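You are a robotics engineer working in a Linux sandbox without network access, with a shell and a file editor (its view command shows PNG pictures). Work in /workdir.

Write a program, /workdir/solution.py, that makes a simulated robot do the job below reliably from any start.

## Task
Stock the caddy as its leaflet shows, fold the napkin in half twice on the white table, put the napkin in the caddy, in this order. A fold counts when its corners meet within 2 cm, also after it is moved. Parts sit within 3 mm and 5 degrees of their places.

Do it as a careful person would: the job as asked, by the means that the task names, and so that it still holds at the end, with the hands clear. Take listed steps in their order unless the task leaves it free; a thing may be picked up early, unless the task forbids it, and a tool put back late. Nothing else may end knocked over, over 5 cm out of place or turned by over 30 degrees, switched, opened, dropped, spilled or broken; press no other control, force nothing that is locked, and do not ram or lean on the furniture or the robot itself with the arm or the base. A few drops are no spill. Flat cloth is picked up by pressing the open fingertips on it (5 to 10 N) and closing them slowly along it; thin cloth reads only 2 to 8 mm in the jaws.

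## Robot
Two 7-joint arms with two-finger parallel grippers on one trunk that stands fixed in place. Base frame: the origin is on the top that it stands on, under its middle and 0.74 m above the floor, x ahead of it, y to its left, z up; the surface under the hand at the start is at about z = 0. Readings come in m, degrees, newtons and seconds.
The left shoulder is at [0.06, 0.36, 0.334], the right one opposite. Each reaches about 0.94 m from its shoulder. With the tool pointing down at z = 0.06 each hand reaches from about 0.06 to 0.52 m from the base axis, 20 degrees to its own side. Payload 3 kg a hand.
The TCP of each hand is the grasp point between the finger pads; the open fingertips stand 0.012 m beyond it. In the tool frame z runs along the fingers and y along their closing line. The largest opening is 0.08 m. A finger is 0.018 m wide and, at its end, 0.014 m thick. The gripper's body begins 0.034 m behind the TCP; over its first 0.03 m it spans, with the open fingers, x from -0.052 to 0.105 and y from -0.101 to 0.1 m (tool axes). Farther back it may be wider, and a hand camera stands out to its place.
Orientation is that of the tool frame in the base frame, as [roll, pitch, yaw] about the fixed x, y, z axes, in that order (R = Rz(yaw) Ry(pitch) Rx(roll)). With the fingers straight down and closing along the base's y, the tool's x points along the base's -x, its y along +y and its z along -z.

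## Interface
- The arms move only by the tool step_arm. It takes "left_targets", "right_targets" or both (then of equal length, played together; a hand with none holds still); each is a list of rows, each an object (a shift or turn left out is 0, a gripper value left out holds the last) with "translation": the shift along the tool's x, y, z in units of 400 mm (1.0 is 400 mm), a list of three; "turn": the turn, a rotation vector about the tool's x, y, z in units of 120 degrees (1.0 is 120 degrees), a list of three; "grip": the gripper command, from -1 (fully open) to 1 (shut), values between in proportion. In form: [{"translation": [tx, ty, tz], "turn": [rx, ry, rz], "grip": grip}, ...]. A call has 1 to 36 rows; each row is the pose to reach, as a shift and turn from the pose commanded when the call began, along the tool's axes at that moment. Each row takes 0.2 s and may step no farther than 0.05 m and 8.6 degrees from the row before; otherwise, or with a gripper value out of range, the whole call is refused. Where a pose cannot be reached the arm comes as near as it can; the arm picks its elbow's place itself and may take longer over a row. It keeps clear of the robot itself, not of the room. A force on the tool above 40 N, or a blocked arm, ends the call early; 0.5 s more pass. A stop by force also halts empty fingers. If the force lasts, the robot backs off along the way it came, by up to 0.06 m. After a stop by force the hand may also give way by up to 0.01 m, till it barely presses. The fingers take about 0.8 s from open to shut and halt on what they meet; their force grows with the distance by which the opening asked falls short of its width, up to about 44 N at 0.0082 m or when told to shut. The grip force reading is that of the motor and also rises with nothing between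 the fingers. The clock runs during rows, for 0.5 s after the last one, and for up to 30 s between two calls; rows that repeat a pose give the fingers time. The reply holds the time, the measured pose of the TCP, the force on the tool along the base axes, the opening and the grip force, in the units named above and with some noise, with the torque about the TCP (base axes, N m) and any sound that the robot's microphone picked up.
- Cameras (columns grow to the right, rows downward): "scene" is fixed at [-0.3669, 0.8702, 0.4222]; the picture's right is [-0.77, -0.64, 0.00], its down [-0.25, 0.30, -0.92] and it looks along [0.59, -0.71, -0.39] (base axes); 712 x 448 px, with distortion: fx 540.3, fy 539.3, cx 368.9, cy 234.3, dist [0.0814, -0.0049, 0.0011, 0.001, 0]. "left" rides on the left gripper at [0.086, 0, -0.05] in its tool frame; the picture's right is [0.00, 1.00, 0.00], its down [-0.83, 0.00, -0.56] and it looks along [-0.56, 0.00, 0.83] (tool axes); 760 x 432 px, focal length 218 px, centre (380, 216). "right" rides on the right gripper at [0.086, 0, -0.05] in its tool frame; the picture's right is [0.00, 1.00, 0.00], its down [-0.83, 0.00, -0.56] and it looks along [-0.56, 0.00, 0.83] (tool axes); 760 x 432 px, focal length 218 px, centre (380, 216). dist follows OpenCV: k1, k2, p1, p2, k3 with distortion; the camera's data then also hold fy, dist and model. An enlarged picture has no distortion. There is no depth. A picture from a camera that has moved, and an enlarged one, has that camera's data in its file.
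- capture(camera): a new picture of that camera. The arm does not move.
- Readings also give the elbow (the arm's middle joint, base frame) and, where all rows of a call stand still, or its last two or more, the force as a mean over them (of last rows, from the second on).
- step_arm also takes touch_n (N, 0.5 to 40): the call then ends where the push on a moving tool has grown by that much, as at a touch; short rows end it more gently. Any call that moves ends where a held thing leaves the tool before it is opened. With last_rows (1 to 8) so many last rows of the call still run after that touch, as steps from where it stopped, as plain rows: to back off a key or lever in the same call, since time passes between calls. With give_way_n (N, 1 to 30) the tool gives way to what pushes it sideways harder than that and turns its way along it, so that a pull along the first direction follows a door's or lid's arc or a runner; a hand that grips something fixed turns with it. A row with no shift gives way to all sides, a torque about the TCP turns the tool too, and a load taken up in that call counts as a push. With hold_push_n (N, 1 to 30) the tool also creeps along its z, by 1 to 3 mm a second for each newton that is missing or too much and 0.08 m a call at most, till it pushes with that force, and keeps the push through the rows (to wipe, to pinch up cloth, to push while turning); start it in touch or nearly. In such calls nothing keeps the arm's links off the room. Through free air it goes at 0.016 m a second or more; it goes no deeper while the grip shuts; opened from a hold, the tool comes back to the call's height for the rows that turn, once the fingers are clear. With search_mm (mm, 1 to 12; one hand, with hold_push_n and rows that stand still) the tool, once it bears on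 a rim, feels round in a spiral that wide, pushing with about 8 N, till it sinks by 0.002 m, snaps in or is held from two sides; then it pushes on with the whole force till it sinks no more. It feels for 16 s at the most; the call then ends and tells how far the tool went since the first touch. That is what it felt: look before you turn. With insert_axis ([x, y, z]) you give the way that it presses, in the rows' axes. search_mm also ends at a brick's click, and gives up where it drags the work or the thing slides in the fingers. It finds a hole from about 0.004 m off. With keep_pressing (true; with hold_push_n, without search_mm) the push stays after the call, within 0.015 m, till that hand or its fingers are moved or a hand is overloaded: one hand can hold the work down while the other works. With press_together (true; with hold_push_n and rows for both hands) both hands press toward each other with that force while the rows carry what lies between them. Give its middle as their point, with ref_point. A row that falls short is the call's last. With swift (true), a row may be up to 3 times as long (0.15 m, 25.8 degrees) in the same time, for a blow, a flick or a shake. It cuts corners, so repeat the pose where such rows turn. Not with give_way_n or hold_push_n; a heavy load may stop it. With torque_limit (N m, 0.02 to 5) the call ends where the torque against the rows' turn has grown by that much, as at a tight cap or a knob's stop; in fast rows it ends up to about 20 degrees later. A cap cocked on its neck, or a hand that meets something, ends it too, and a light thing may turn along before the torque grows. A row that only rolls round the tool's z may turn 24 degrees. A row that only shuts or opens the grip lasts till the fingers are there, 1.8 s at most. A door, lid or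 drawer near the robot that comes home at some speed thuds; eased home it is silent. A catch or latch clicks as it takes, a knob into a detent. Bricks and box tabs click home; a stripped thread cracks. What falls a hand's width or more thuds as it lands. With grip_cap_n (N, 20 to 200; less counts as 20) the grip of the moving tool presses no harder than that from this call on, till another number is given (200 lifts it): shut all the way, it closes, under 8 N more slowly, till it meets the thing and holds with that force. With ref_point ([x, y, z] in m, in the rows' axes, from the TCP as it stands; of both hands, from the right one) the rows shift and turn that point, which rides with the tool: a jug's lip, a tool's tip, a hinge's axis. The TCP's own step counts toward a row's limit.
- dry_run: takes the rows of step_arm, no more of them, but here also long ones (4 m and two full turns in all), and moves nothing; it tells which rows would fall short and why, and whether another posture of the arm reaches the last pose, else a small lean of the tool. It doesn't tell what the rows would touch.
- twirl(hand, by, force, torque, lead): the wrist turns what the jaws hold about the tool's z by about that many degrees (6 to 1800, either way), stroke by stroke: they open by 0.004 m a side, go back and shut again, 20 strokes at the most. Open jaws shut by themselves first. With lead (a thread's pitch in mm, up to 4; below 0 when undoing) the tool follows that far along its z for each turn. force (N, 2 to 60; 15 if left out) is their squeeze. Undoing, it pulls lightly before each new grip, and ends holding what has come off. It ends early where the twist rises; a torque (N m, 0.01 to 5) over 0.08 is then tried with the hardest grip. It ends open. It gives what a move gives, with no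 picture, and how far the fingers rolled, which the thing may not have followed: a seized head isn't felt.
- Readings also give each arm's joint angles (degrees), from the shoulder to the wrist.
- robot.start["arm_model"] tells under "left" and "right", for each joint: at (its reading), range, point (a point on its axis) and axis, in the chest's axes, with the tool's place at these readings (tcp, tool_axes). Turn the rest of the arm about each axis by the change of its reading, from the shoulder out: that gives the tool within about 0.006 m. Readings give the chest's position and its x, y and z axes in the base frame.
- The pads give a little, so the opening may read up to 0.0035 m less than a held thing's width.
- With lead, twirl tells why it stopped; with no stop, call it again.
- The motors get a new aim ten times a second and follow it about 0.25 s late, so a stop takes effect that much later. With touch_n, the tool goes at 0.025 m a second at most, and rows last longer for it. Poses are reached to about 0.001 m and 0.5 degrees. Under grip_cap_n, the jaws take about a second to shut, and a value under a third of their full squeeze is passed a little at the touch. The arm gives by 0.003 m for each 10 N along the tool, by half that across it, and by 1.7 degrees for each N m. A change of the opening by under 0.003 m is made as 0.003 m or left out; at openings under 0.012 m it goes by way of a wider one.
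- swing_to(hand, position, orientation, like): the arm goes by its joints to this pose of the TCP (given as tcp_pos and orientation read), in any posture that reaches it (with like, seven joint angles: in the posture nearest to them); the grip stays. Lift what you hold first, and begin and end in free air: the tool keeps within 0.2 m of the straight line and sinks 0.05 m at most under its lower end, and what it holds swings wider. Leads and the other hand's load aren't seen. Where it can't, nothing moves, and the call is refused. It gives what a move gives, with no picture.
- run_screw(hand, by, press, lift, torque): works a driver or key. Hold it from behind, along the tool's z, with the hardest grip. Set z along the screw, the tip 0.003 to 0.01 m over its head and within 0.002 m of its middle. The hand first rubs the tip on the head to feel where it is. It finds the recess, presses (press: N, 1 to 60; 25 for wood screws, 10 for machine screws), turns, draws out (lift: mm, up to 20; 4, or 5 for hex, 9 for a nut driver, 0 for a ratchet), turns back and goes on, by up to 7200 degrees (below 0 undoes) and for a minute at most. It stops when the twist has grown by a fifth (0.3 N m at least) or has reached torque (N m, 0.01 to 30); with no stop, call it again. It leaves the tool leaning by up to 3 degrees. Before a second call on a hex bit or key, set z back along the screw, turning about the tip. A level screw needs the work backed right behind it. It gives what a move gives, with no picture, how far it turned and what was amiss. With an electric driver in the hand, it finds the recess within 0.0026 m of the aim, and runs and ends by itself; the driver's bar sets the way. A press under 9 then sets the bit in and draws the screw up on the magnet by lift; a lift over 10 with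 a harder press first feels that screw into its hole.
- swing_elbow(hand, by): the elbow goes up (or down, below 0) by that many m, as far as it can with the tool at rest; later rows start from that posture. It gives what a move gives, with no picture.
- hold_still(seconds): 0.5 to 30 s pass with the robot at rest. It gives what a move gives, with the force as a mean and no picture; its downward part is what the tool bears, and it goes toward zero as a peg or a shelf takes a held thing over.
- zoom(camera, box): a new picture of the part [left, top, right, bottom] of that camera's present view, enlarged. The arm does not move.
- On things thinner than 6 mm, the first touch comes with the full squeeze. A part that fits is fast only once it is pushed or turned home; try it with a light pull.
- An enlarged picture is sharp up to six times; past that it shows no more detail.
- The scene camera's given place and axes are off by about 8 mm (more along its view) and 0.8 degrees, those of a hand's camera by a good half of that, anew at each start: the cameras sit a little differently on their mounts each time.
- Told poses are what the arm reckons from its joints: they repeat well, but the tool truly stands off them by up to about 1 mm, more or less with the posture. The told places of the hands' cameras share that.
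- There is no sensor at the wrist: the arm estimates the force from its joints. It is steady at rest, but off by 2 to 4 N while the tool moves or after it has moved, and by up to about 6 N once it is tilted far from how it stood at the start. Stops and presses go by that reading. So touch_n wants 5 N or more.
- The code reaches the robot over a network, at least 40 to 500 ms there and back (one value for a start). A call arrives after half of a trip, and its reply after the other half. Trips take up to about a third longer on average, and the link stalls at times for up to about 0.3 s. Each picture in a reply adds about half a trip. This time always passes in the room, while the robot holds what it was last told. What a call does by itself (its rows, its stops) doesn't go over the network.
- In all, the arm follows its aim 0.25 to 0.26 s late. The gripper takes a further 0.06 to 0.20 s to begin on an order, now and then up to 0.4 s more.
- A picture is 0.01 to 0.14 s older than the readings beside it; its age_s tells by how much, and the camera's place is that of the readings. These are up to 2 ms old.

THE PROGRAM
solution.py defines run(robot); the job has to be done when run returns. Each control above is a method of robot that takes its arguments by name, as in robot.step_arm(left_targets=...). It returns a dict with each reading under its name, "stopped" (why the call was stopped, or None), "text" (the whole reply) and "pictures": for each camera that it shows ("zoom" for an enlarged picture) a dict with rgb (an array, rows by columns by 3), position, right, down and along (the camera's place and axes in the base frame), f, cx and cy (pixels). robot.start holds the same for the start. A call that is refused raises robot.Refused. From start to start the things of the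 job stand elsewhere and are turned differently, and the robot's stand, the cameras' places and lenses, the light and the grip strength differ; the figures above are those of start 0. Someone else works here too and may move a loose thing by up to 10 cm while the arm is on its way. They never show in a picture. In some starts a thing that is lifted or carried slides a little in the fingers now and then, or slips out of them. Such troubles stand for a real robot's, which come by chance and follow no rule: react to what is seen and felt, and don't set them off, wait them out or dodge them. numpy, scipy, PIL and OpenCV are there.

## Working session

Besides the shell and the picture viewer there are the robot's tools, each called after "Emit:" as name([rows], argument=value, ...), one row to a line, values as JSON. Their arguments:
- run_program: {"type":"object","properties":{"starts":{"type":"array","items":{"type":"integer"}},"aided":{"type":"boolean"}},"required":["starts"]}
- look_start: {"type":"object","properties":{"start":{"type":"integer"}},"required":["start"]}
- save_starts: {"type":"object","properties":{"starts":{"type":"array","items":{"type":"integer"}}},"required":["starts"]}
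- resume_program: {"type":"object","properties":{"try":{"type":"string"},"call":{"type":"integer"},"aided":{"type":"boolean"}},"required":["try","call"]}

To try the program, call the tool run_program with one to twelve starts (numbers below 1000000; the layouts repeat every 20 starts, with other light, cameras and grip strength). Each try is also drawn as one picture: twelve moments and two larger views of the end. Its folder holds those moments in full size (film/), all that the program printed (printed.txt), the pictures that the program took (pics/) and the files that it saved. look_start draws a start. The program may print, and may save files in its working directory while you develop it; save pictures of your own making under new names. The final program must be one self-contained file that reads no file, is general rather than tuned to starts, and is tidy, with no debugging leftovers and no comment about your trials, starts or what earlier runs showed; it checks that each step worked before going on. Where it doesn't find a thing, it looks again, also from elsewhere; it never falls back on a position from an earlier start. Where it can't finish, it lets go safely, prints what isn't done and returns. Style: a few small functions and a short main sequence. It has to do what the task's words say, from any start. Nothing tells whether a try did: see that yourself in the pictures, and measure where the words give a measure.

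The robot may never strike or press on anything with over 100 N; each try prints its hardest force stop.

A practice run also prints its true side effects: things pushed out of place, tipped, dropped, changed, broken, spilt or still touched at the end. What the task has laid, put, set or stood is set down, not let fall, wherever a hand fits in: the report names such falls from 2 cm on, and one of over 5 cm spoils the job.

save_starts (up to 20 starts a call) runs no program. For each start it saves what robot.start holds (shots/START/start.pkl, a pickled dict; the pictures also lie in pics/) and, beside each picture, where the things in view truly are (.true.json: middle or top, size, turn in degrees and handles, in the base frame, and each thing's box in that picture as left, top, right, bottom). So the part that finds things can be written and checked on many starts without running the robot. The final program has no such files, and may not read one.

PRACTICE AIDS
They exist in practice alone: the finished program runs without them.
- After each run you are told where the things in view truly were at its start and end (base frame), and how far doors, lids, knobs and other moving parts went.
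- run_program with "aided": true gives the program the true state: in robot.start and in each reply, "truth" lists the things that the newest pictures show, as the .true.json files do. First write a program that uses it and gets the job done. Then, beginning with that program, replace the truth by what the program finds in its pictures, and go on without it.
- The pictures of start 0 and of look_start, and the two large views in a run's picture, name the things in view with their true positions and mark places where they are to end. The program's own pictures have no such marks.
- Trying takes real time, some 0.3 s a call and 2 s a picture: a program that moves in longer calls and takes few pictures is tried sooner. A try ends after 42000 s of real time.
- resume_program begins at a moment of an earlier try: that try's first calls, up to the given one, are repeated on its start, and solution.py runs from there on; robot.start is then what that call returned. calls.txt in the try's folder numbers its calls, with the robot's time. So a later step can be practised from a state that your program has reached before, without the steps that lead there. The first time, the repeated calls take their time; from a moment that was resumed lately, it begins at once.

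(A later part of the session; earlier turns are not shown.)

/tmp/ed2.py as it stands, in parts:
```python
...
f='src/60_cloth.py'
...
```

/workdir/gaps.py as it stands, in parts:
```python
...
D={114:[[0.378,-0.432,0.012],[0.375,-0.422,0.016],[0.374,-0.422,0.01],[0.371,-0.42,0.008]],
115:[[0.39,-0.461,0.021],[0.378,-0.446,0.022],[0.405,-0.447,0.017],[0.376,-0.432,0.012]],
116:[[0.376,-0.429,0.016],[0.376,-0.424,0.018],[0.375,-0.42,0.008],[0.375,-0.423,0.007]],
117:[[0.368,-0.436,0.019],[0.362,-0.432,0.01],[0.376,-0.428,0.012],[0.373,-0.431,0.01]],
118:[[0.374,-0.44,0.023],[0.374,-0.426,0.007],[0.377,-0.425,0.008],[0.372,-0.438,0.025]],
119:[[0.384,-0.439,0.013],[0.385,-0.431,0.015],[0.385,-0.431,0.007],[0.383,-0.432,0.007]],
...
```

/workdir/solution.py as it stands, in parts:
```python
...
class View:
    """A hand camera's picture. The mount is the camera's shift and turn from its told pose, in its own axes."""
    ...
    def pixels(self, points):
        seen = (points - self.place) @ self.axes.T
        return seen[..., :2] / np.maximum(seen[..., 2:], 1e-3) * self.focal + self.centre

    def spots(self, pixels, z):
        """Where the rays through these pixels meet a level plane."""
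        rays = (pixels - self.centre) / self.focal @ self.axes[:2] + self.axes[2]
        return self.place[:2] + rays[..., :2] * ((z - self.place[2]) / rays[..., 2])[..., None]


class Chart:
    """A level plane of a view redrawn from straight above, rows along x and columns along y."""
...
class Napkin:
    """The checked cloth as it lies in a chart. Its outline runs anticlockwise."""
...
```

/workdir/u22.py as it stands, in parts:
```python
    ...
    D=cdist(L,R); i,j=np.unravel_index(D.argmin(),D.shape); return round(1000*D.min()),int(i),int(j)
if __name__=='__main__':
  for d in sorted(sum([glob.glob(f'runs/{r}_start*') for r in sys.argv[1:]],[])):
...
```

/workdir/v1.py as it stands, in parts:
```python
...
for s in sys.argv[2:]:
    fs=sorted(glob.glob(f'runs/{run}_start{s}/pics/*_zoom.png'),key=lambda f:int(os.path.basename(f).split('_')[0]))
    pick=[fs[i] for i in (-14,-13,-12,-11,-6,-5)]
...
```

View /workdir/view/m.jpg

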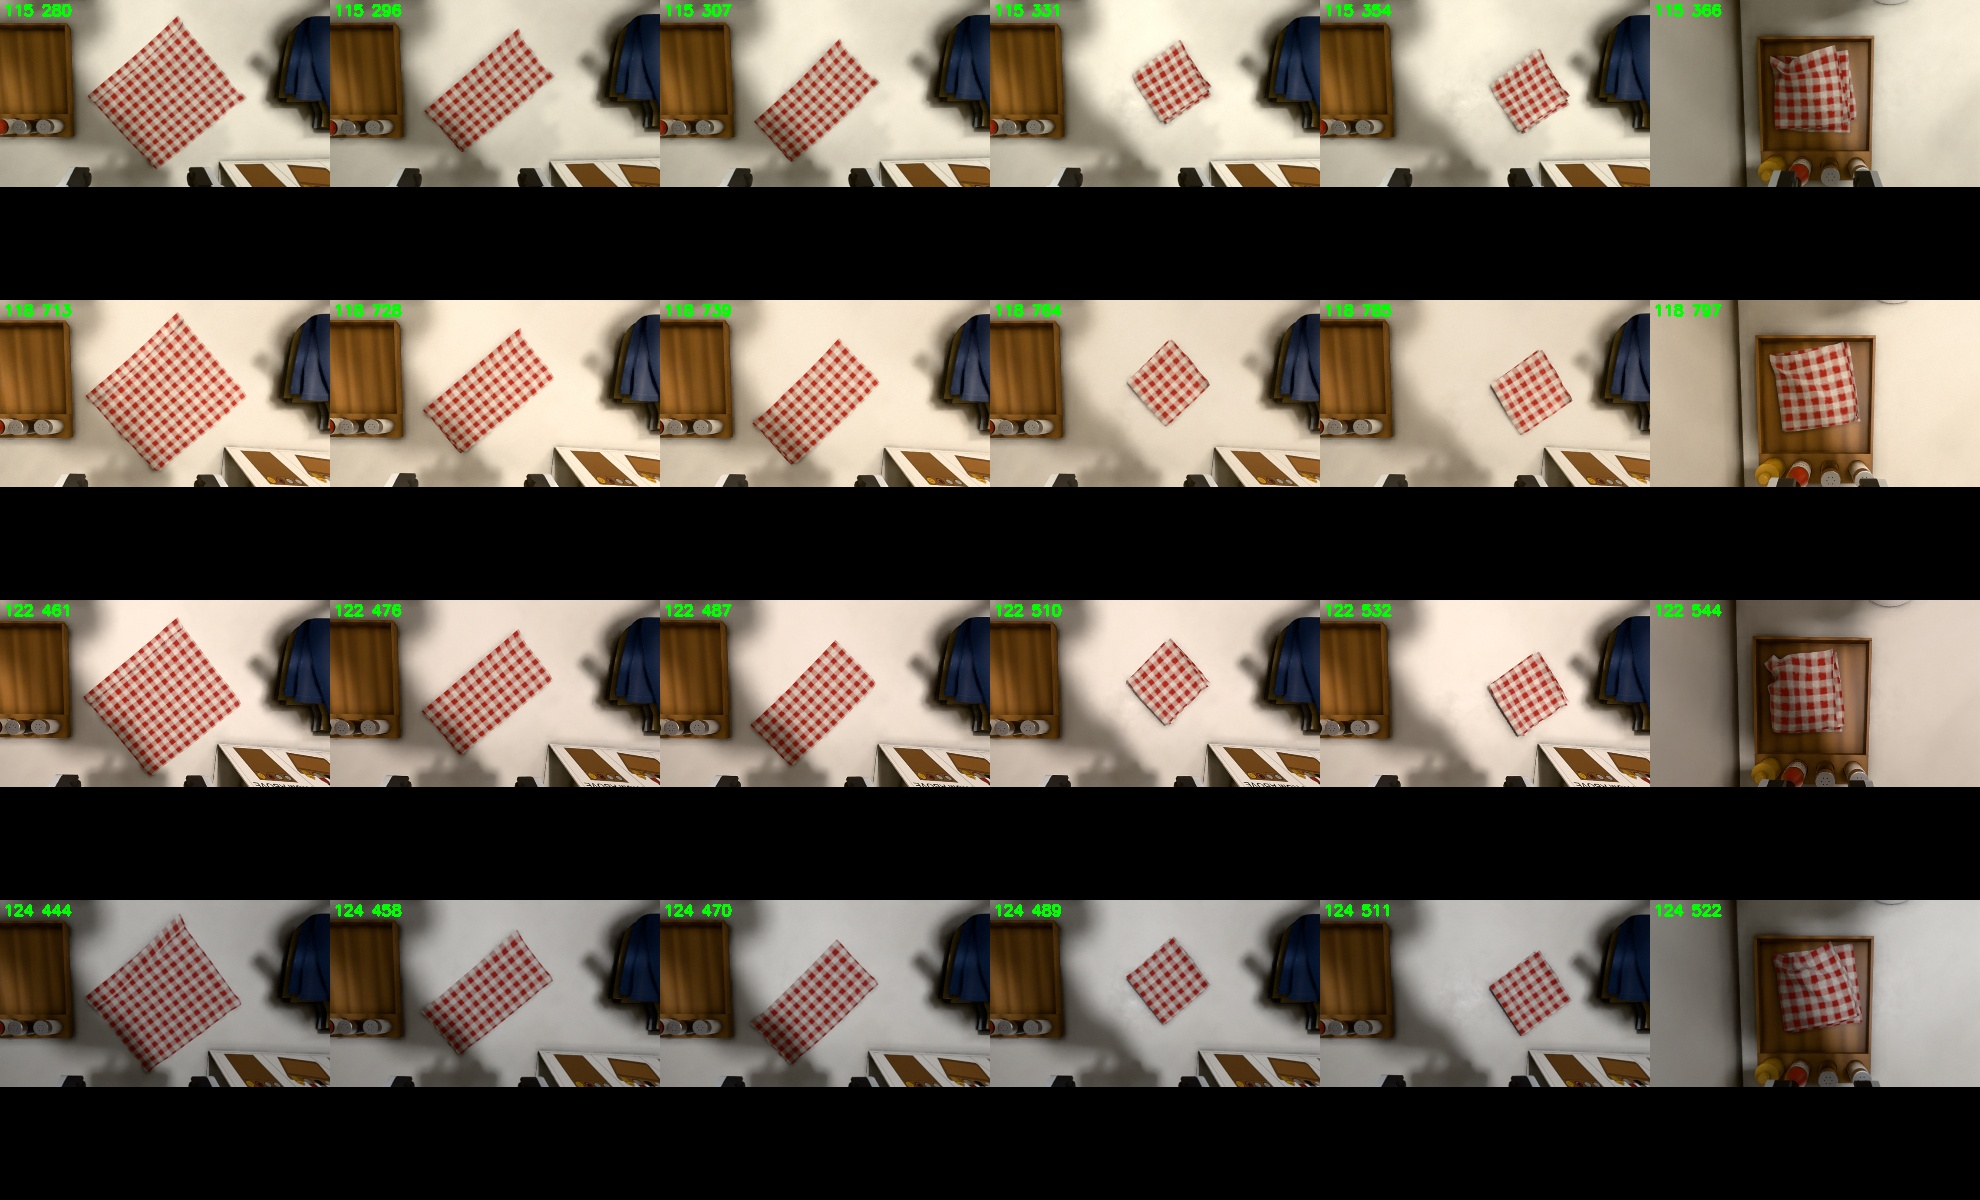

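```bash
cd /workdir && cat > v2b.py <<'E'
"""v2b.py run start... : charts of the square before the stow and in the tray (final-build runs)"""
import sys,glob,json,cv2,numpy as np,os
import solution as S
from gapsd import D
def view(f):
    j=json.load(open(f[:-3]+'json')); j['rgb']=cv2.imread(f)[...,::-1]
    return S.View(j,np.zeros(6))
def zooms(run,s): return sorted(glob.glob(f'runs/{run}_start{s}/pics/*_zoom.png'),key=lambda f:int(os.path.basename(f).split('_')[0]))
if __name__=='__main__':
    run=sys.argv[1]; cells=[]
    for s in sys.argv[2:]:
        fs=zooms(run,s); row=[]
        v=view(fs[-6]); n=S.Napkin(S.Chart(v,S.BENCH,0.3,0.002))
        ch=S.Chart(v,n.middle,0.125,0.004,0.0005); a=ch.rgb[...,::-1].astype(np.uint8).copy()
        a=cv2.warpAffine(a,cv2.getRotationMatrix2D((250,250),-35+0,1),(501,501))
        v=view(fs[-5]); ch=S.Chart(v,(0.328,-0.52),0.125,0.012,0.0005); b=ch.rgb[...,::-1].astype(np.uint8).copy()
        for i,c in enumerate(D.get(int(s),[])):
            sp=v.spots(v.pixels(np.array(c)),0.012); p=((sp-ch.origin)/ch.step)[::-1].astype(int)
            cv2.circle(b,tuple(map(int,p)),2,(0,255,0),-1); cv2.putText(b,str(i),tuple(map(int,p+3)),0,0.4,(255,255,0),1)
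        cv2.putText(a,s,(3,20),0,0.7,(0,200,0),2)
        cells.append(np.hstack([a,b]))
    while len(cells)%2: cells.append(0*cells[0])
    cv2.imwrite('view/m.jpg',np.vstack([np.hstack(cells[i:i+2]) for i in range(0,len(cells),2)]))
E
sed -n '2,13p' gaps.py > gapsd.py; cat runs/118_start115/pics/366_zoom.json | head -c 600; python3 v2b.py 118 115 118 122 124 117 121
```

```text
{"position": [0.3689, -0.5003, 0.3361], "right": [-0.0023, 1.0, -0.0048], "down": [0.9974, 0.0026, 0.072], "along": [0.072, -0.0046, -0.9974], "f": 348.8, "cx": 400.0, "cy": 292.8, "age_s": 0.027}
```

View /workdir/view/m.jpg

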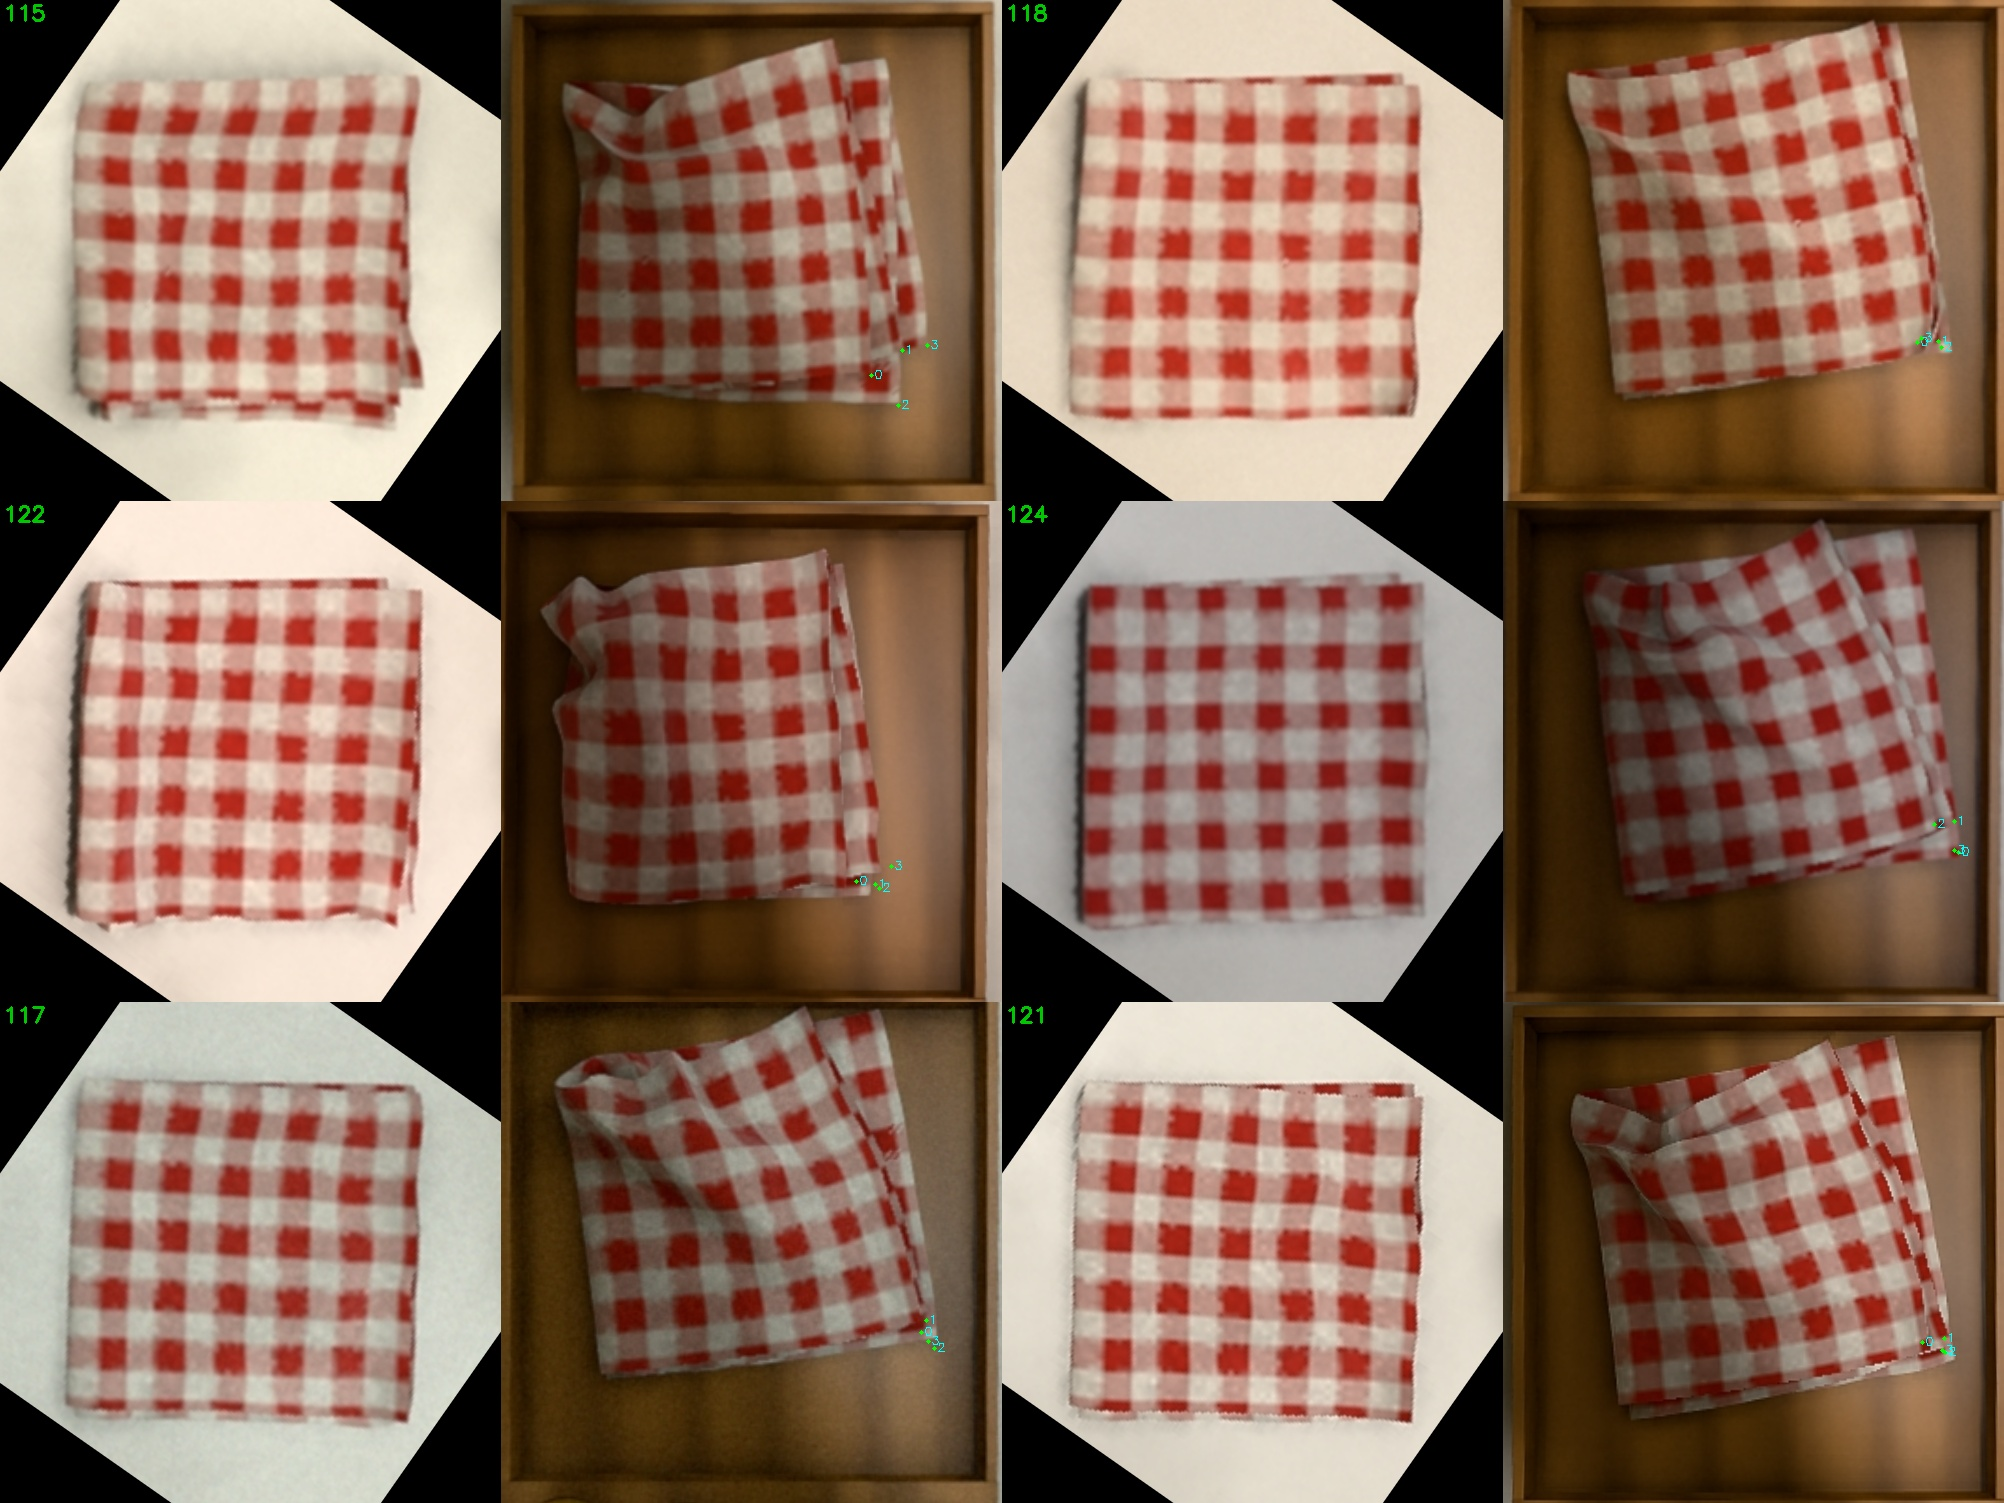

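```bash
cd /workdir && python3 v2b.py 118 114 116 119 120 123 125
```

```text
(no output)
```

View /workdir/view/m.jpg

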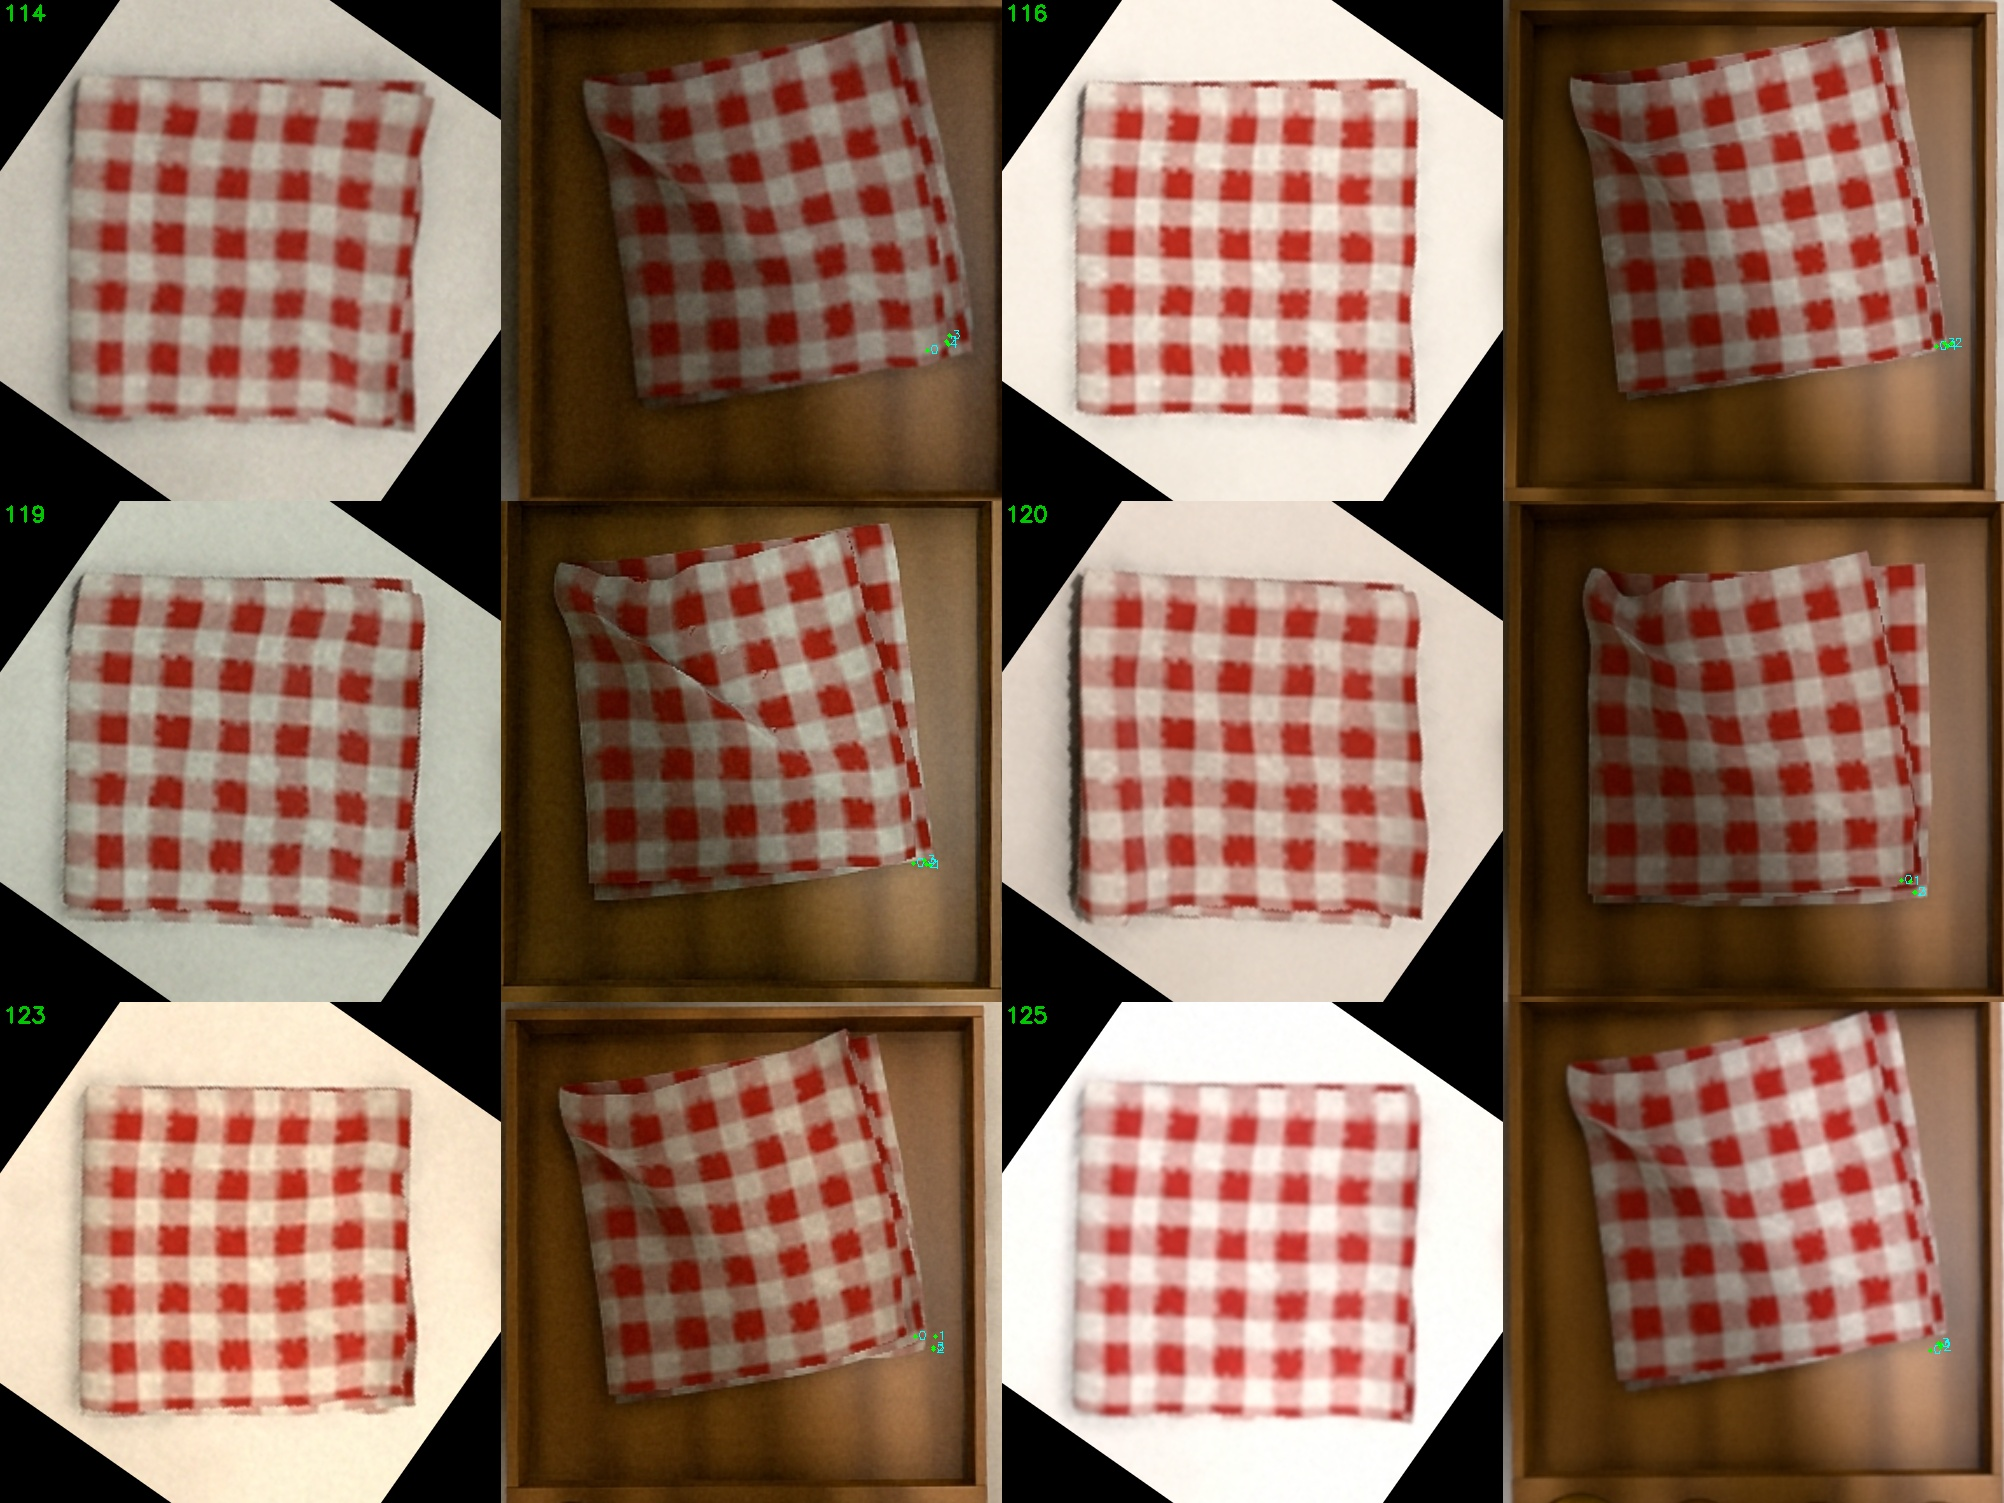

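```bash
cd /workdir && cat src/10_motion.py; cat exp/cl.py exp/e27.py; cat build.sh var.sh final.sh
```

```text
"""Stocks the table caddy as its leaflet shows, folds the napkin in half twice and lays it in the caddy."""
from collections import namedtuple
from contextlib import suppress
from functools import cached_property
from itertools import product

import cv2
import numpy as np
from scipy import ndimage
from scipy.optimize import least_squares
from scipy.spatial.distance import cdist
from scipy.spatial.transform import Rotation

SIDE = {"left": 1, "right": -1}
UP = np.array([0.0, 0.0, 1.0])
WIDEST = 0.08
FLIP = Rotation.from_euler("y", 180, degrees=True)


class Trouble(Exception):
    """A step did not work."""


def at(spot, z):
    return np.array([spot[0], spot[1], z], float)


def towards(degrees):
    angle = np.radians(degrees)
    return np.stack([np.cos(angle), np.sin(angle)], -1)


def heading(vector):
    return np.degrees(np.arctan2(vector[1], vector[0]))


def length(vector):
    return np.linalg.norm(vector, axis=-1)


def wrapped(degrees, middle=0.0, period=360.0):
    return (degrees - middle + period / 2) % period - period / 2 + middle


# ---------------------------------------------------------------- arms

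class Pose(namedtuple("Pose", "x y z yaw tilt lean", defaults=(0.0, 0.0))):
    """Fingers down. Yaw 0 has the camera on the robot's side, tilt raises the camera, lean tips the hand sideways."""

    @classmethod
    def of(cls, place, turn):
        return cls(*place, *(turn * FLIP).as_euler("xyz", degrees=True)[::-1])

    @property
    def place(self):
        return np.array(self[:3])

    @property
    def spot(self):
        return np.array(self[:2])

    @property
    def turn(self):
        return Rotation.from_euler("xyz", [self.lean, self.tilt, self.yaw], degrees=True) * FLIP

    def height(self, z):
        return self._replace(z=z)

    def shifted(self, across=(0.0, 0.0), up=0.0):
        return self._replace(x=self.x + across[0], y=self.y + across[1], z=self.z + up)

    def leaning(self, bearing, angle):
        """The same place, with the wrist tipped by that angle towards the bearing."""
        tipping = Rotation.from_rotvec(at(angle * towards(bearing + 90), 0), degrees=True)
        return Pose.of(self.place, tipping * self.turn)


class Linkage:
    """One arm's kinematics, to tell beforehand what posture a move leads to."""

    def __init__(self, hand, start):
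        self.side = SIDE[hand]
        self.model = {key: np.array(value) for key, value in start["arm_model"][hand].items()}
        self.chest = np.array(start["chest position"]), np.array(start["chest axes"]).T
        self.shoulder = (self.chest[0] + self.chest[1] @ self.model["point"][0])[:2]

    def forward(self, joints):
        model, (shift, turn), axes, points = self.model, self.chest, [], []
        spins = Rotation.from_rotvec(model["axis"] * (joints - model["at"])[:, None], degrees=True).as_matrix()
        for axis, point, spin in zip(model["axis"], model["point"], spins):
            axes.append(turn @ axis)
            points.append(turn @ point + shift)
            shift, turn = shift + turn @ (point - spin @ point), turn @ spin
        return turn @ model["tcp"] + shift, turn @ model["tool_axes"].T, np.array(axes), np.array(points)

    def solve(self, joints, pose, rounds=3):
        joints, place, turn = np.array(joints, float), pose.place, pose.turn.as_matrix()
        for _ in range(rounds):
            tcp, tool, axes, points = self.forward(joints)
            miss = np.r_[place - tcp, Rotation.from_matrix(turn @ tool.T).as_rotvec()]
            slope = np.vstack([np.cross(axes, tcp - points).T, axes.T])
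            step = np.degrees(slope.T @ np.linalg.solve(slope @ slope.T + 1e-5 * np.eye(6), miss))
            joints += step / max(1.0, np.abs(step).max() / 20)
        return joints

    def middle_yaw(self, spot):
        return heading(spot - self.shoulder) + self.side * self.model["range"][6].mean()

    def unwound(self, pose):
        """The same pose with its yaw counted the way round that the wrist can turn."""
        return pose._replace(yaw=wrapped(pose.yaw, self.middle_yaw(pose.spot)))

    def easy_posture(self, pose):
        """Joint angles for a pose with the elbow straight up."""
        pose, bearing = self.unwound(pose), heading(pose.spot - self.shoulder)
        joints = np.array([-self.side * bearing, 10, 0, 120, 0, 50, self.side * (pose.yaw - bearing)])
        for _ in range(4):
            joints[0], joints[2] = joints[0] + joints[2] / 2, joints[2] / 2
            joints = self.solve(joints, pose, 5)
        return joints

    def follows(self, joints, poses, spare=-6.0):
        """Whether the arm gets through the poses with its joints off their ends and its elbow tucked in."""
        low, high = self.model["range"].T
        for pose in poses:
            joints = self.solve(joints, pose)
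            tcp, _, _, points = self.forward(joints)
            if (length(tcp - pose.place) > 0.003 or min(*(joints - low), *(high - joints)) < spare
                    or self.side * (points[3][1] - self.shoulder[1]) > 0.17):
                return False
        return True


def between(routes, speed=0.2, ease=1):
    """Cuts routes of equally many poses, one for each hand, into rows. Changes of pace take ease rows."""
    routes = np.array(routes, float).swapaxes(0, 1)
    rows = [routes[0]] * (ease - 1)
    for first, last in zip(routes, routes[1:]):
        step = last - first
        turn = np.hypot(np.abs(step[:, 3]) + np.abs(step[:, 5]), step[:, 4])
        count = int(max(length(step[:, :3]).max() / (0.2 * speed), turn.max() / 7.5)) + 1
        rows += [first + step * (row + 1) / count for row in range(count)]
    rows += [routes[-1]] * (ease - 1)
    rows = [np.mean(rows[row:row + ease], 0) for row in range(len(rows) - ease + 1)]
    return [[Pose(*pose) for pose in track] for track in np.swapaxes(rows, 0, 1)]


class Arms:
    """The robot's controls in base coordinates, with its newest readings."""

    def __init__(self, robot):
        self.robot = robot
        self.now = dict(robot.start)
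        self.links = {hand: Linkage(hand, robot.start) for hand in SIDE}
        self.mount = np.zeros(6)
        self.failed_spots = []
        self.clicks = 0

    def call(self, name, **arguments):
        try:
            reply = getattr(self.robot, name)(**arguments)
        except self.robot.Refused as refusal:
            raise Trouble(f"{name} was refused: {refusal}") from None
        self.now.update(reply)
        self.clicks += "snap" in reply["text"]
        return reply

    def pose(self, hand):
        turn = Rotation.from_euler("xyz", self.now[hand + "_orientation"], degrees=True)
        return self.links[hand].unwound(Pose.of(self.now[hand + "_tcp_pos"], turn))

    def gap(self, hand):
        return self.now[hand + "_finger_gap"]

    def rows(self, hand, poses, gaps):
        here = self.pose(hand)
        back = here.turn.inv()
        rows = [{"translation": (back.apply(pose.place - here.place) / 0.4).tolist(),
                 "turn": ((back * pose.turn).as_rotvec(degrees=True) / 120).tolist()} for pose in poses]
        for row, gap in zip(rows, gaps):
            row["grip"] = float(np.clip(1 - 2 * gap / WIDEST, -1, 1))
        return rows

    def prepare(self, hand, track):
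        """Makes sure that the arm can follow the track, if need be by raising an elbow that has drifted aside."""
        if not self.links[hand].follows(self.now[hand + "_joint angles"], track):
            self.call("swing_elbow", hand=hand, by=0.1)
            print('   elbow',hand,np.round(self.now[hand + "_joint angles"]).astype(int).tolist()) #DEBUG
            if not self.links[hand].follows(self.now[hand + "_joint angles"], track):
                raise Trouble(f"the {hand} arm cannot make a move safely")

    def travel(self, routes, speed=0.2, ease=1, gap=None, **options):
        """Takes the hands together through their poses on straight lines."""
        if not routes:
            return None
        lines = [[self.pose(hand), *map(self.links[hand].unwound, route)] for hand, route in routes.items()]
        tracks = dict(zip(routes, between(lines, speed, ease)))
        for hand, track in tracks.items():
            self.prepare(hand, track)
        for first in range(0, len(track), 36):
            reply = self.call("step_arm", **options, **{
                hand + "_targets": self.rows(hand, track[first:first + 36], [] if gap is None else [gap])
                for hand, track in tracks.items()})
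            if "out of reach" in reply["text"] or reply["stopped"] and "touch_n" not in options:
                raise Trouble(f"a move ended early: {reply['stopped'] or 'out of reach'}")
            if reply["stopped"]:
                break
        return reply

    def move(self, hand, *route, **options):
        return self.travel({hand: route}, **options)

    def settle(self, hand, *route, **options):
        """A move that takes out what the arm falls short by at its end."""
        if len(route) > 1 or length(self.pose(hand).place - route[0].place) > 0.002:
            self.move(hand, *route, **options)
        for _ in range(2):
            if length(self.pose(hand).spot - route[-1].spot) > 0.0004:
                self.move(hand, route[-1])

    def swing(self, hand, pose):
        """Goes through free air by the joints, which also brings the elbow back up, or else on a straight line."""
        try:
            self.call("swing_to", hand=hand, position=pose.place.tolist(),
                      orientation=pose.turn.as_euler("xyz", degrees=True).tolist(),
                      like=self.links[hand].easy_posture(pose).tolist())
        except Trouble:
            self.move(hand, pose)
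        if length(self.pose(hand).place - pose.place) > 0.01:
            raise Trouble(f"the {hand} arm did not get where it was sent")

    def grip(self, hands, gaps, shifts=0.0, rises=0.0, leans=0.0, **options):
        """Works the jaws, a row for each gap, with a small move of the hand to go with each."""
        moves = np.zeros((len(gaps), 6))
        moves[:, :2], moves[:, 2], moves[:, 5] = shifts, rises, leans
        return self.call("step_arm", **options, **{
            hand + "_targets": self.rows(hand, [Pose(*pose) for pose in self.pose(hand) + moves], gaps)
            for hand in hands})

def P(*v): return np.array(v,float)
def vu(p): return np.round(1000*(np.array(p)[...,:2]-BENCH)@BENCH_AXES.T).astype(int).tolist()
def nap(a,tag=''):
    t=truth(a,'napkin')
    if t:
        c=np.array(t[0]['own_corners'])
        print('   T',tag,vu(c),'z',np.round(c[:,2]*1000).astype(int),'open',t[0]['lies_open'],'top',t[0]['top_z'])
        return c
def gaps(c,tag=''):
    if c is not None: print('   GAPS',tag,{f'{i}{j}':int(1000*length(c[i]-c[j])) for i,j in combinations(range(4),2) if length(c[i]-c[j])<0.12})
_look=look
KIND=['survey']
def look(a,*x):
    v=_look(a,*x); note(a,KIND[0])
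    if KIND[0]!='survey': nap(a,KIND[0])
    return v
def shot(a,tag,cam='right',box=None):
    a.call('zoom',camera=cam,box=box) if box else a.call('capture',camera=cam)
    note(a,tag); return nap(a,tag)
def corners(a):
    t=truth(a,'napkin'); return np.array(t[0]['own_corners']) if t else None
def draglay(a,h,d,drop,run,z1=0.02):
    p=a.pose(h)
    return [p.height(drop+0.03).shifted(-0.02*d),p.height(drop+0.03).shifted((run-drop-0.05)*d),p.height(drop-0.02).shifted((run-drop+0.02)*d),p.height(0.035).shifted((run-0.025)*d),p.height(z1).shifted(run*d)]
def begin(a):
    s=which(a); a.mount=np.array(MOUNTS[s]); a.swing('left',ASIDE['left']); return s

def cz(a,tag):
    t=truth(a,'napkin')
    if t: c=np.array(t[0]['own_corners']); print('  ',tag,str(vu(c)).replace(', ',','),np.round(1000*c[:,2]).astype(int),t[0]['top_z'])
def report(a,tag):
    cz(a,tag); gaps(corners(a),tag)
def main(a):
    global CAP
    CAP=1400
    _run(a.robot)
def tag(name,before,after=None):
    f=globals()[name]
    def g(a,*x,**k):
        old=KIND[0]; KIND[0]=before or old
        try: r=f(a,*x,**k)
        except Trouble: KIND[0]='retry' if before!='survey' else old; raise
        KIND[0]=after or old
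        if name=='stock_caddy': print('MOUNT',a.mount.round(5).tolist(),a.now['time_s'])
        if name=='check_tray': print('TIME',a.now['time_s'])
        return r
    globals()[name]=g
tag('stock_caddy','survey','spread'); tag('spread','spread','spread'); tag('fold_first',None,'fold1'); tag('fold_second',None,'fold2'); tag('survey','survey'); tag('stow','fold3','tray'); tag('check_tray','tray'); tag('bring_back','fetch')
_see=see_napkin
def see_napkin(a):
    n=_see(a); print("   A%.2f"%(n.area/CLOTH**2),a.now['time_s'])
    if KIND[0]!='spread': report(a,KIND[0])
    return n
_tray=see_tray
def see_tray(a,c):
    n=_tray(a,c); report(a,'TRAY'); return n
#!/bin/bash
cat src/[0-9]*.py exp/dev.py "$@" > solution.py && python3 -m py_compile solution.py && date
#!/bin/bash
echo "$2" > exp/_var.py; ./build.sh exp/mounts.py exp/cl.py exp/$1.py exp/_var.py
#!/bin/bash
cat src/[0-9]*.py | grep -v '#DEBUG' > solution.py && python3 -m py_compile solution.py && python3 names.py solution.py; wc -l solution.py; awk 'length>120' solution.py; date
```

```bash
cd /workdir && cat exp/dev.py; for s in 102 103 104 105 106 108 110 111 112 113; do echo "== $s"; grep -E "GAPS (fold3|pinch|gate|in|TRAY)|pinch \('right'.*\) [0-9]+$" runs/116_start$s/printed.txt | tail -6 | cut -c1-150; done; cat u26.py | head -30
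```

```text
import time, pickle
from itertools import combinations
np.set_printoptions(precision=4, suppress=True, linewidth=200)
LOG=[]
_call=Arms.call
STD=('time_s','left_','right_','chest','left j','right j')
def _dbg(self,name,**kw):
    if self.now['time_s']>CAP: raise RuntimeError('cap')
    r=_call(self,name,**kw)
    LOG.append((name,kw,{k:v for k,v in self.now.items() if k not in('pictures','arm_model')}))
    if name in('step_arm','hold_still','swing_to','swing_elbow') and VERB:
        hs=[h for h in SIDE if h+'_targets' in kw or kw.get('hand')==h] or SIDE
        extra=' | '.join(l for l in r['text'].split('\n') if not l.startswith(STD))
        opt={k:v for k,v in kw.items() if 'targets' not in k and k not in('position','orientation','like','hand','insert_axis')}
        print(f"#{len(LOG)} t={r['time_s']}",*[f"{h[0]} {self.pose(h).place} {np.round(self.pose(h)[3:]).astype(int)} F{r[h+'_ft_force']} g{self.gap(h)}/{r[h+'_grasp_force']}" for h in hs],opt or '',extra[:170])
    return r
Arms.call=_dbg
VERB=False
Trouble.__init__=lambda s,m:(print('TROUBLE',m),Exception.__init__(s,m))[1]
CAP=200
def dump():
    pickle.dump(LOG,open('log.pkl','wb'))
def truth(arms,name):
    return [t for t in arms.now.get('truth',[]) if t['name']==name]
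_run=globals().get("run")
def run(robot):
    t=time.time()
    try: main(Arms(robot))
    except Exception as e:
        import traceback; print('EXC',repr(e),[(f.name,f.lineno) for f in traceback.extract_tb(e.__traceback__)])
    finally:
        dump(); print('real',time.time()-t, time.strftime('%H:%M:%S')); print('.\n'*3+' '*2500)
KEYS= [(0.5487, -0.1106, 0.3148), (0.5551, -0.0698, 0.2702), (0.5526, -0.0891, 0.3403), (0.5119, -0.0772, 0.2455), (0.6273, -0.0347, 0.3399), (0.5533, -0.0859, 0.2898), (0.4854, -0.0008, 0.3099), (0.5508, -0.1007, 0.2924), (0.5492, -0.1087, 0.2578), (0.5919, -0.1164, 0.2392), (0.5491, -0.1075, 0.2732), (0.5564, -0.0925, 0.2858), (0.4851, -0.0014, 0.3195), (0.5563, -0.06, 0.2754), (0.567, -0.0413, 0.3465), (0.4853, -0.0061, 0.2427), (0.523, -0.022, 0.3162), (0.5816, -0.1031, 0.344), (0.5497, -0.1054, 0.3307), (0.55, -0.1029, 0.328)]
def which(a):
    d=np.linalg.norm(np.array(KEYS)-a.pose('left').place,axis=1)
    return int(d.argmin()) if d.min()<0.002 else None
META=[]
def note(a,kind,part=None):
    META.append((len(LOG),kind,part,a.now.get('truth'))); pickle.dump(META,open('meta.pkl','wb'))

def P(*v): return np.array(v,float)
def nap(a):
    t=truth(a,'napkin')
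    if t:
        c=np.array(t[0]['own_corners'])
        print('   napkin',t[0]['own_corners'],t[0]['lies_open'],t[0]['top_z'])
        return c
== 102
   GAPS fold3 {'01': 6, '02': 9, '03': 6, '12': 12, '13': 5, '23': 9}
   pinch ('right', [15, 39], 80, 14, 0.0016, 23) 1013
   GAPS pinch {'01': 6, '02': 9, '03': 6, '12': 12, '13': 6, '23': 8}
   GAPS gate {'01': 6, '02': 12, '03': 7, '12': 13, '13': 4, '23': 11}
   GAPS in {'01': 4, '02': 12, '03': 6, '12': 14, '13': 5, '23': 10}
   GAPS TRAY {'01': 3, '02': 12, '03': 6, '12': 14, '13': 5, '23': 10}
== 103
   GAPS fold3 {'01': 14, '02': 13, '03': 5, '12': 2, '13': 10, '23': 10}
   pinch ('right', [16, 35], 80, 14, 0.0018, 23) 787
   GAPS pinch {'01': 15, '02': 14, '03': 6, '12': 2, '13': 10, '23': 9}
   GAPS gate {'01': 16, '02': 15, '03': 7, '12': 2, '13': 10, '23': 9}
   GAPS in {'01': 17, '02': 14, '03': 7, '12': 4, '13': 11, '23': 9}
   GAPS TRAY {'01': 18, '02': 15, '03': 8, '12': 4, '13': 10, '23': 8}
== 104
   GAPS fold3 {'01': 14, '02': 13, '03': 6, '12': 2, '13': 12, '23': 10}
   pinch ('right', [17, 37], 80, 14, 0.0019, 39) 637
   GAPS pinch {'01': 13, '02': 12, '03': 5, '12': 2, '13': 11, '23': 10}
   GAPS gate {'01': 12, '02': 11, '03': 5, '12': 1, '13': 9, '23': 9}
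   GAPS in {'01': 15, '02': 15, '03': 6, '12': 1, '13': 12, '23': 11}
   GAPS TRAY {'01': 15, '02': 14, '03': 6, '12': 1, '13': 11, '23': 10}
== 105
   GAPS fold3 {'01': 13, '02': 14, '03': 6, '12': 6, '13': 11, '23': 14}
   pinch ('right', [15, 35], 81, 14, 0.002, 24) 1013
   GAPS pinch {'01': 13, '02': 14, '03': 6, '12': 5, '13': 13, '23': 15}
   GAPS gate {'01': 13, '02': 16, '03': 7, '12': 5, '13': 15, '23': 18}
   GAPS in {'01': 16, '02': 16, '03': 8, '12': 1, '13': 19, '23': 19}
   GAPS TRAY {'01': 16, '02': 16, '03': 7, '12': 1, '13': 18, '23': 19}
== 106
   GAPS fold3 {'01': 22, '02': 19, '03': 13, '12': 4, '13': 28, '23': 26}
   pinch ('right', [13, 31], 80, 15, 0.0018, 20) 871
   GAPS pinch {'01': 23, '02': 20, '03': 12, '12': 4, '13': 30, '23': 27}
   GAPS gate {'01': 22, '02': 19, '03': 12, '12': 4, '13': 29, '23': 26}
   GAPS in {'01': 19, '02': 18, '03': 13, '12': 2, '13': 26, '23': 26}
   GAPS TRAY {'01': 19, '02': 18, '03': 13, '12': 2, '13': 26, '23': 26}
== 108
   GAPS fold3 {'01': 4, '02': 15, '03': 14, '12': 14, '13': 14, '23': 6}
   pinch ('right', [16, 39], 79, 14, 0.0016, 40) 703
   GAPS pinch {'01': 5, '02': 15, '03': 15, '12': 14, '13': 14, '23': 6}
   GAPS gate {'01': 5, '02': 15, '03': 15, '12': 14, '13': 14, '23': 6}
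   GAPS in {'01': 8, '02': 15, '03': 15, '12': 15, '13': 15, '23': 3}
   GAPS TRAY {'01': 8, '02': 15, '03': 15, '12': 15, '13': 15, '23': 3}
== 110
   GAPS fold3 {'01': 11, '02': 15, '03': 15, '12': 7, '13': 9, '23': 3}
   pinch ('right', [16, 37], 80, 14, 0.0018, 22) 704
   GAPS pinch {'01': 10, '02': 14, '03': 13, '12': 8, '13': 10, '23': 4}
   GAPS gate {'01': 9, '02': 11, '03': 11, '12': 6, '13': 8, '23': 3}
   GAPS in {'01': 8, '02': 11, '03': 12, '12': 7, '13': 9, '23': 3}
   GAPS TRAY {'01': 8, '02': 10, '03': 10, '12': 7, '13': 8, '23': 2}
== 111
   GAPS fold3 {'01': 8, '02': 13, '03': 14, '12': 14, '13': 6, '23': 16}
   pinch ('right', [15, 36], 79, 15, 0.002, 28) 845
   GAPS pinch {'01': 11, '02': 14, '03': 12, '12': 12, '13': 2, '23': 15}
   GAPS gate {'01': 17, '02': 21, '03': 13, '12': 15, '13': 4, '23': 17}
   GAPS in {'01': 19, '02': 17, '03': 8, '12': 15, '13': 12, '23': 16}
   GAPS TRAY {'01': 19, '02': 17, '03': 8, '12': 15, '13': 12, '23': 16}
== 112
   GAPS fold3 {'01': 12, '02': 7, '03': 10, '12': 13, '13': 13, '23': 6}
   pinch ('right', [15, 37], 80, 15, 0.0016, 22) 553
   GAPS pinch {'01': 13, '02': 7, '03': 10, '12': 15, '13': 14, '23': 6}
   GAPS gate {'01': 13, '02': 7, '03': 11, '12': 13, '13': 13, '23': 6}
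   GAPS in {'01': 13, '02': 7, '03': 11, '12': 10, '13': 9, '23': 4}
   GAPS TRAY {'01': 13, '02': 6, '03': 10, '12': 10, '13': 9, '23': 5}
== 113
   GAPS fold3 {'01': 12, '02': 16, '03': 14, '12': 7, '13': 11, '23': 6}
   pinch ('right', [18, 39], 80, 14, 0.0021, 35) 552
   GAPS pinch {'01': 9, '02': 16, '03': 14, '12': 9, '13': 10, '23': 5}
   GAPS gate {'01': 8, '02': 14, '03': 12, '12': 8, '13': 9, '23': 5}
   GAPS in {'01': 9, '02': 15, '03': 14, '12': 10, '13': 11, '23': 5}
   GAPS TRAY {'01': 10, '02': 16, '03': 15, '12': 9, '13': 10, '23': 5}
from an import *
import glob
for run in sys.argv[1:]:
  for d in sorted(glob.glob(f'runs/{run}_start*')):
    try: L=pickle.load(open(d+'/log.pkl','rb'))
    except: continue
    out=[]
    for i,(n,kw,now) in enumerate(L):
        if kw.get('hold_push_n',0)>20:
            b=L[i-1][2]
            out.append(f"{1000*b['right_tcp_pos'][2]:.1f}>{1000*now['right_tcp_pos'][2]:.1f} {'S' if 'snap' in b['text'] else '-'}{'S' if 'snap' in now['text'] else '-'} F{now['right_ft_force'][2]:.0f} g{1000*b['right_finger_gap']:.1f}>{1000*now['right_finger_gap']:.1f}/{now['right_grasp_force']:.0f}{' STOP' if now['stopped'] else ''}")
    print(d[5:],' | '.join(out))
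```

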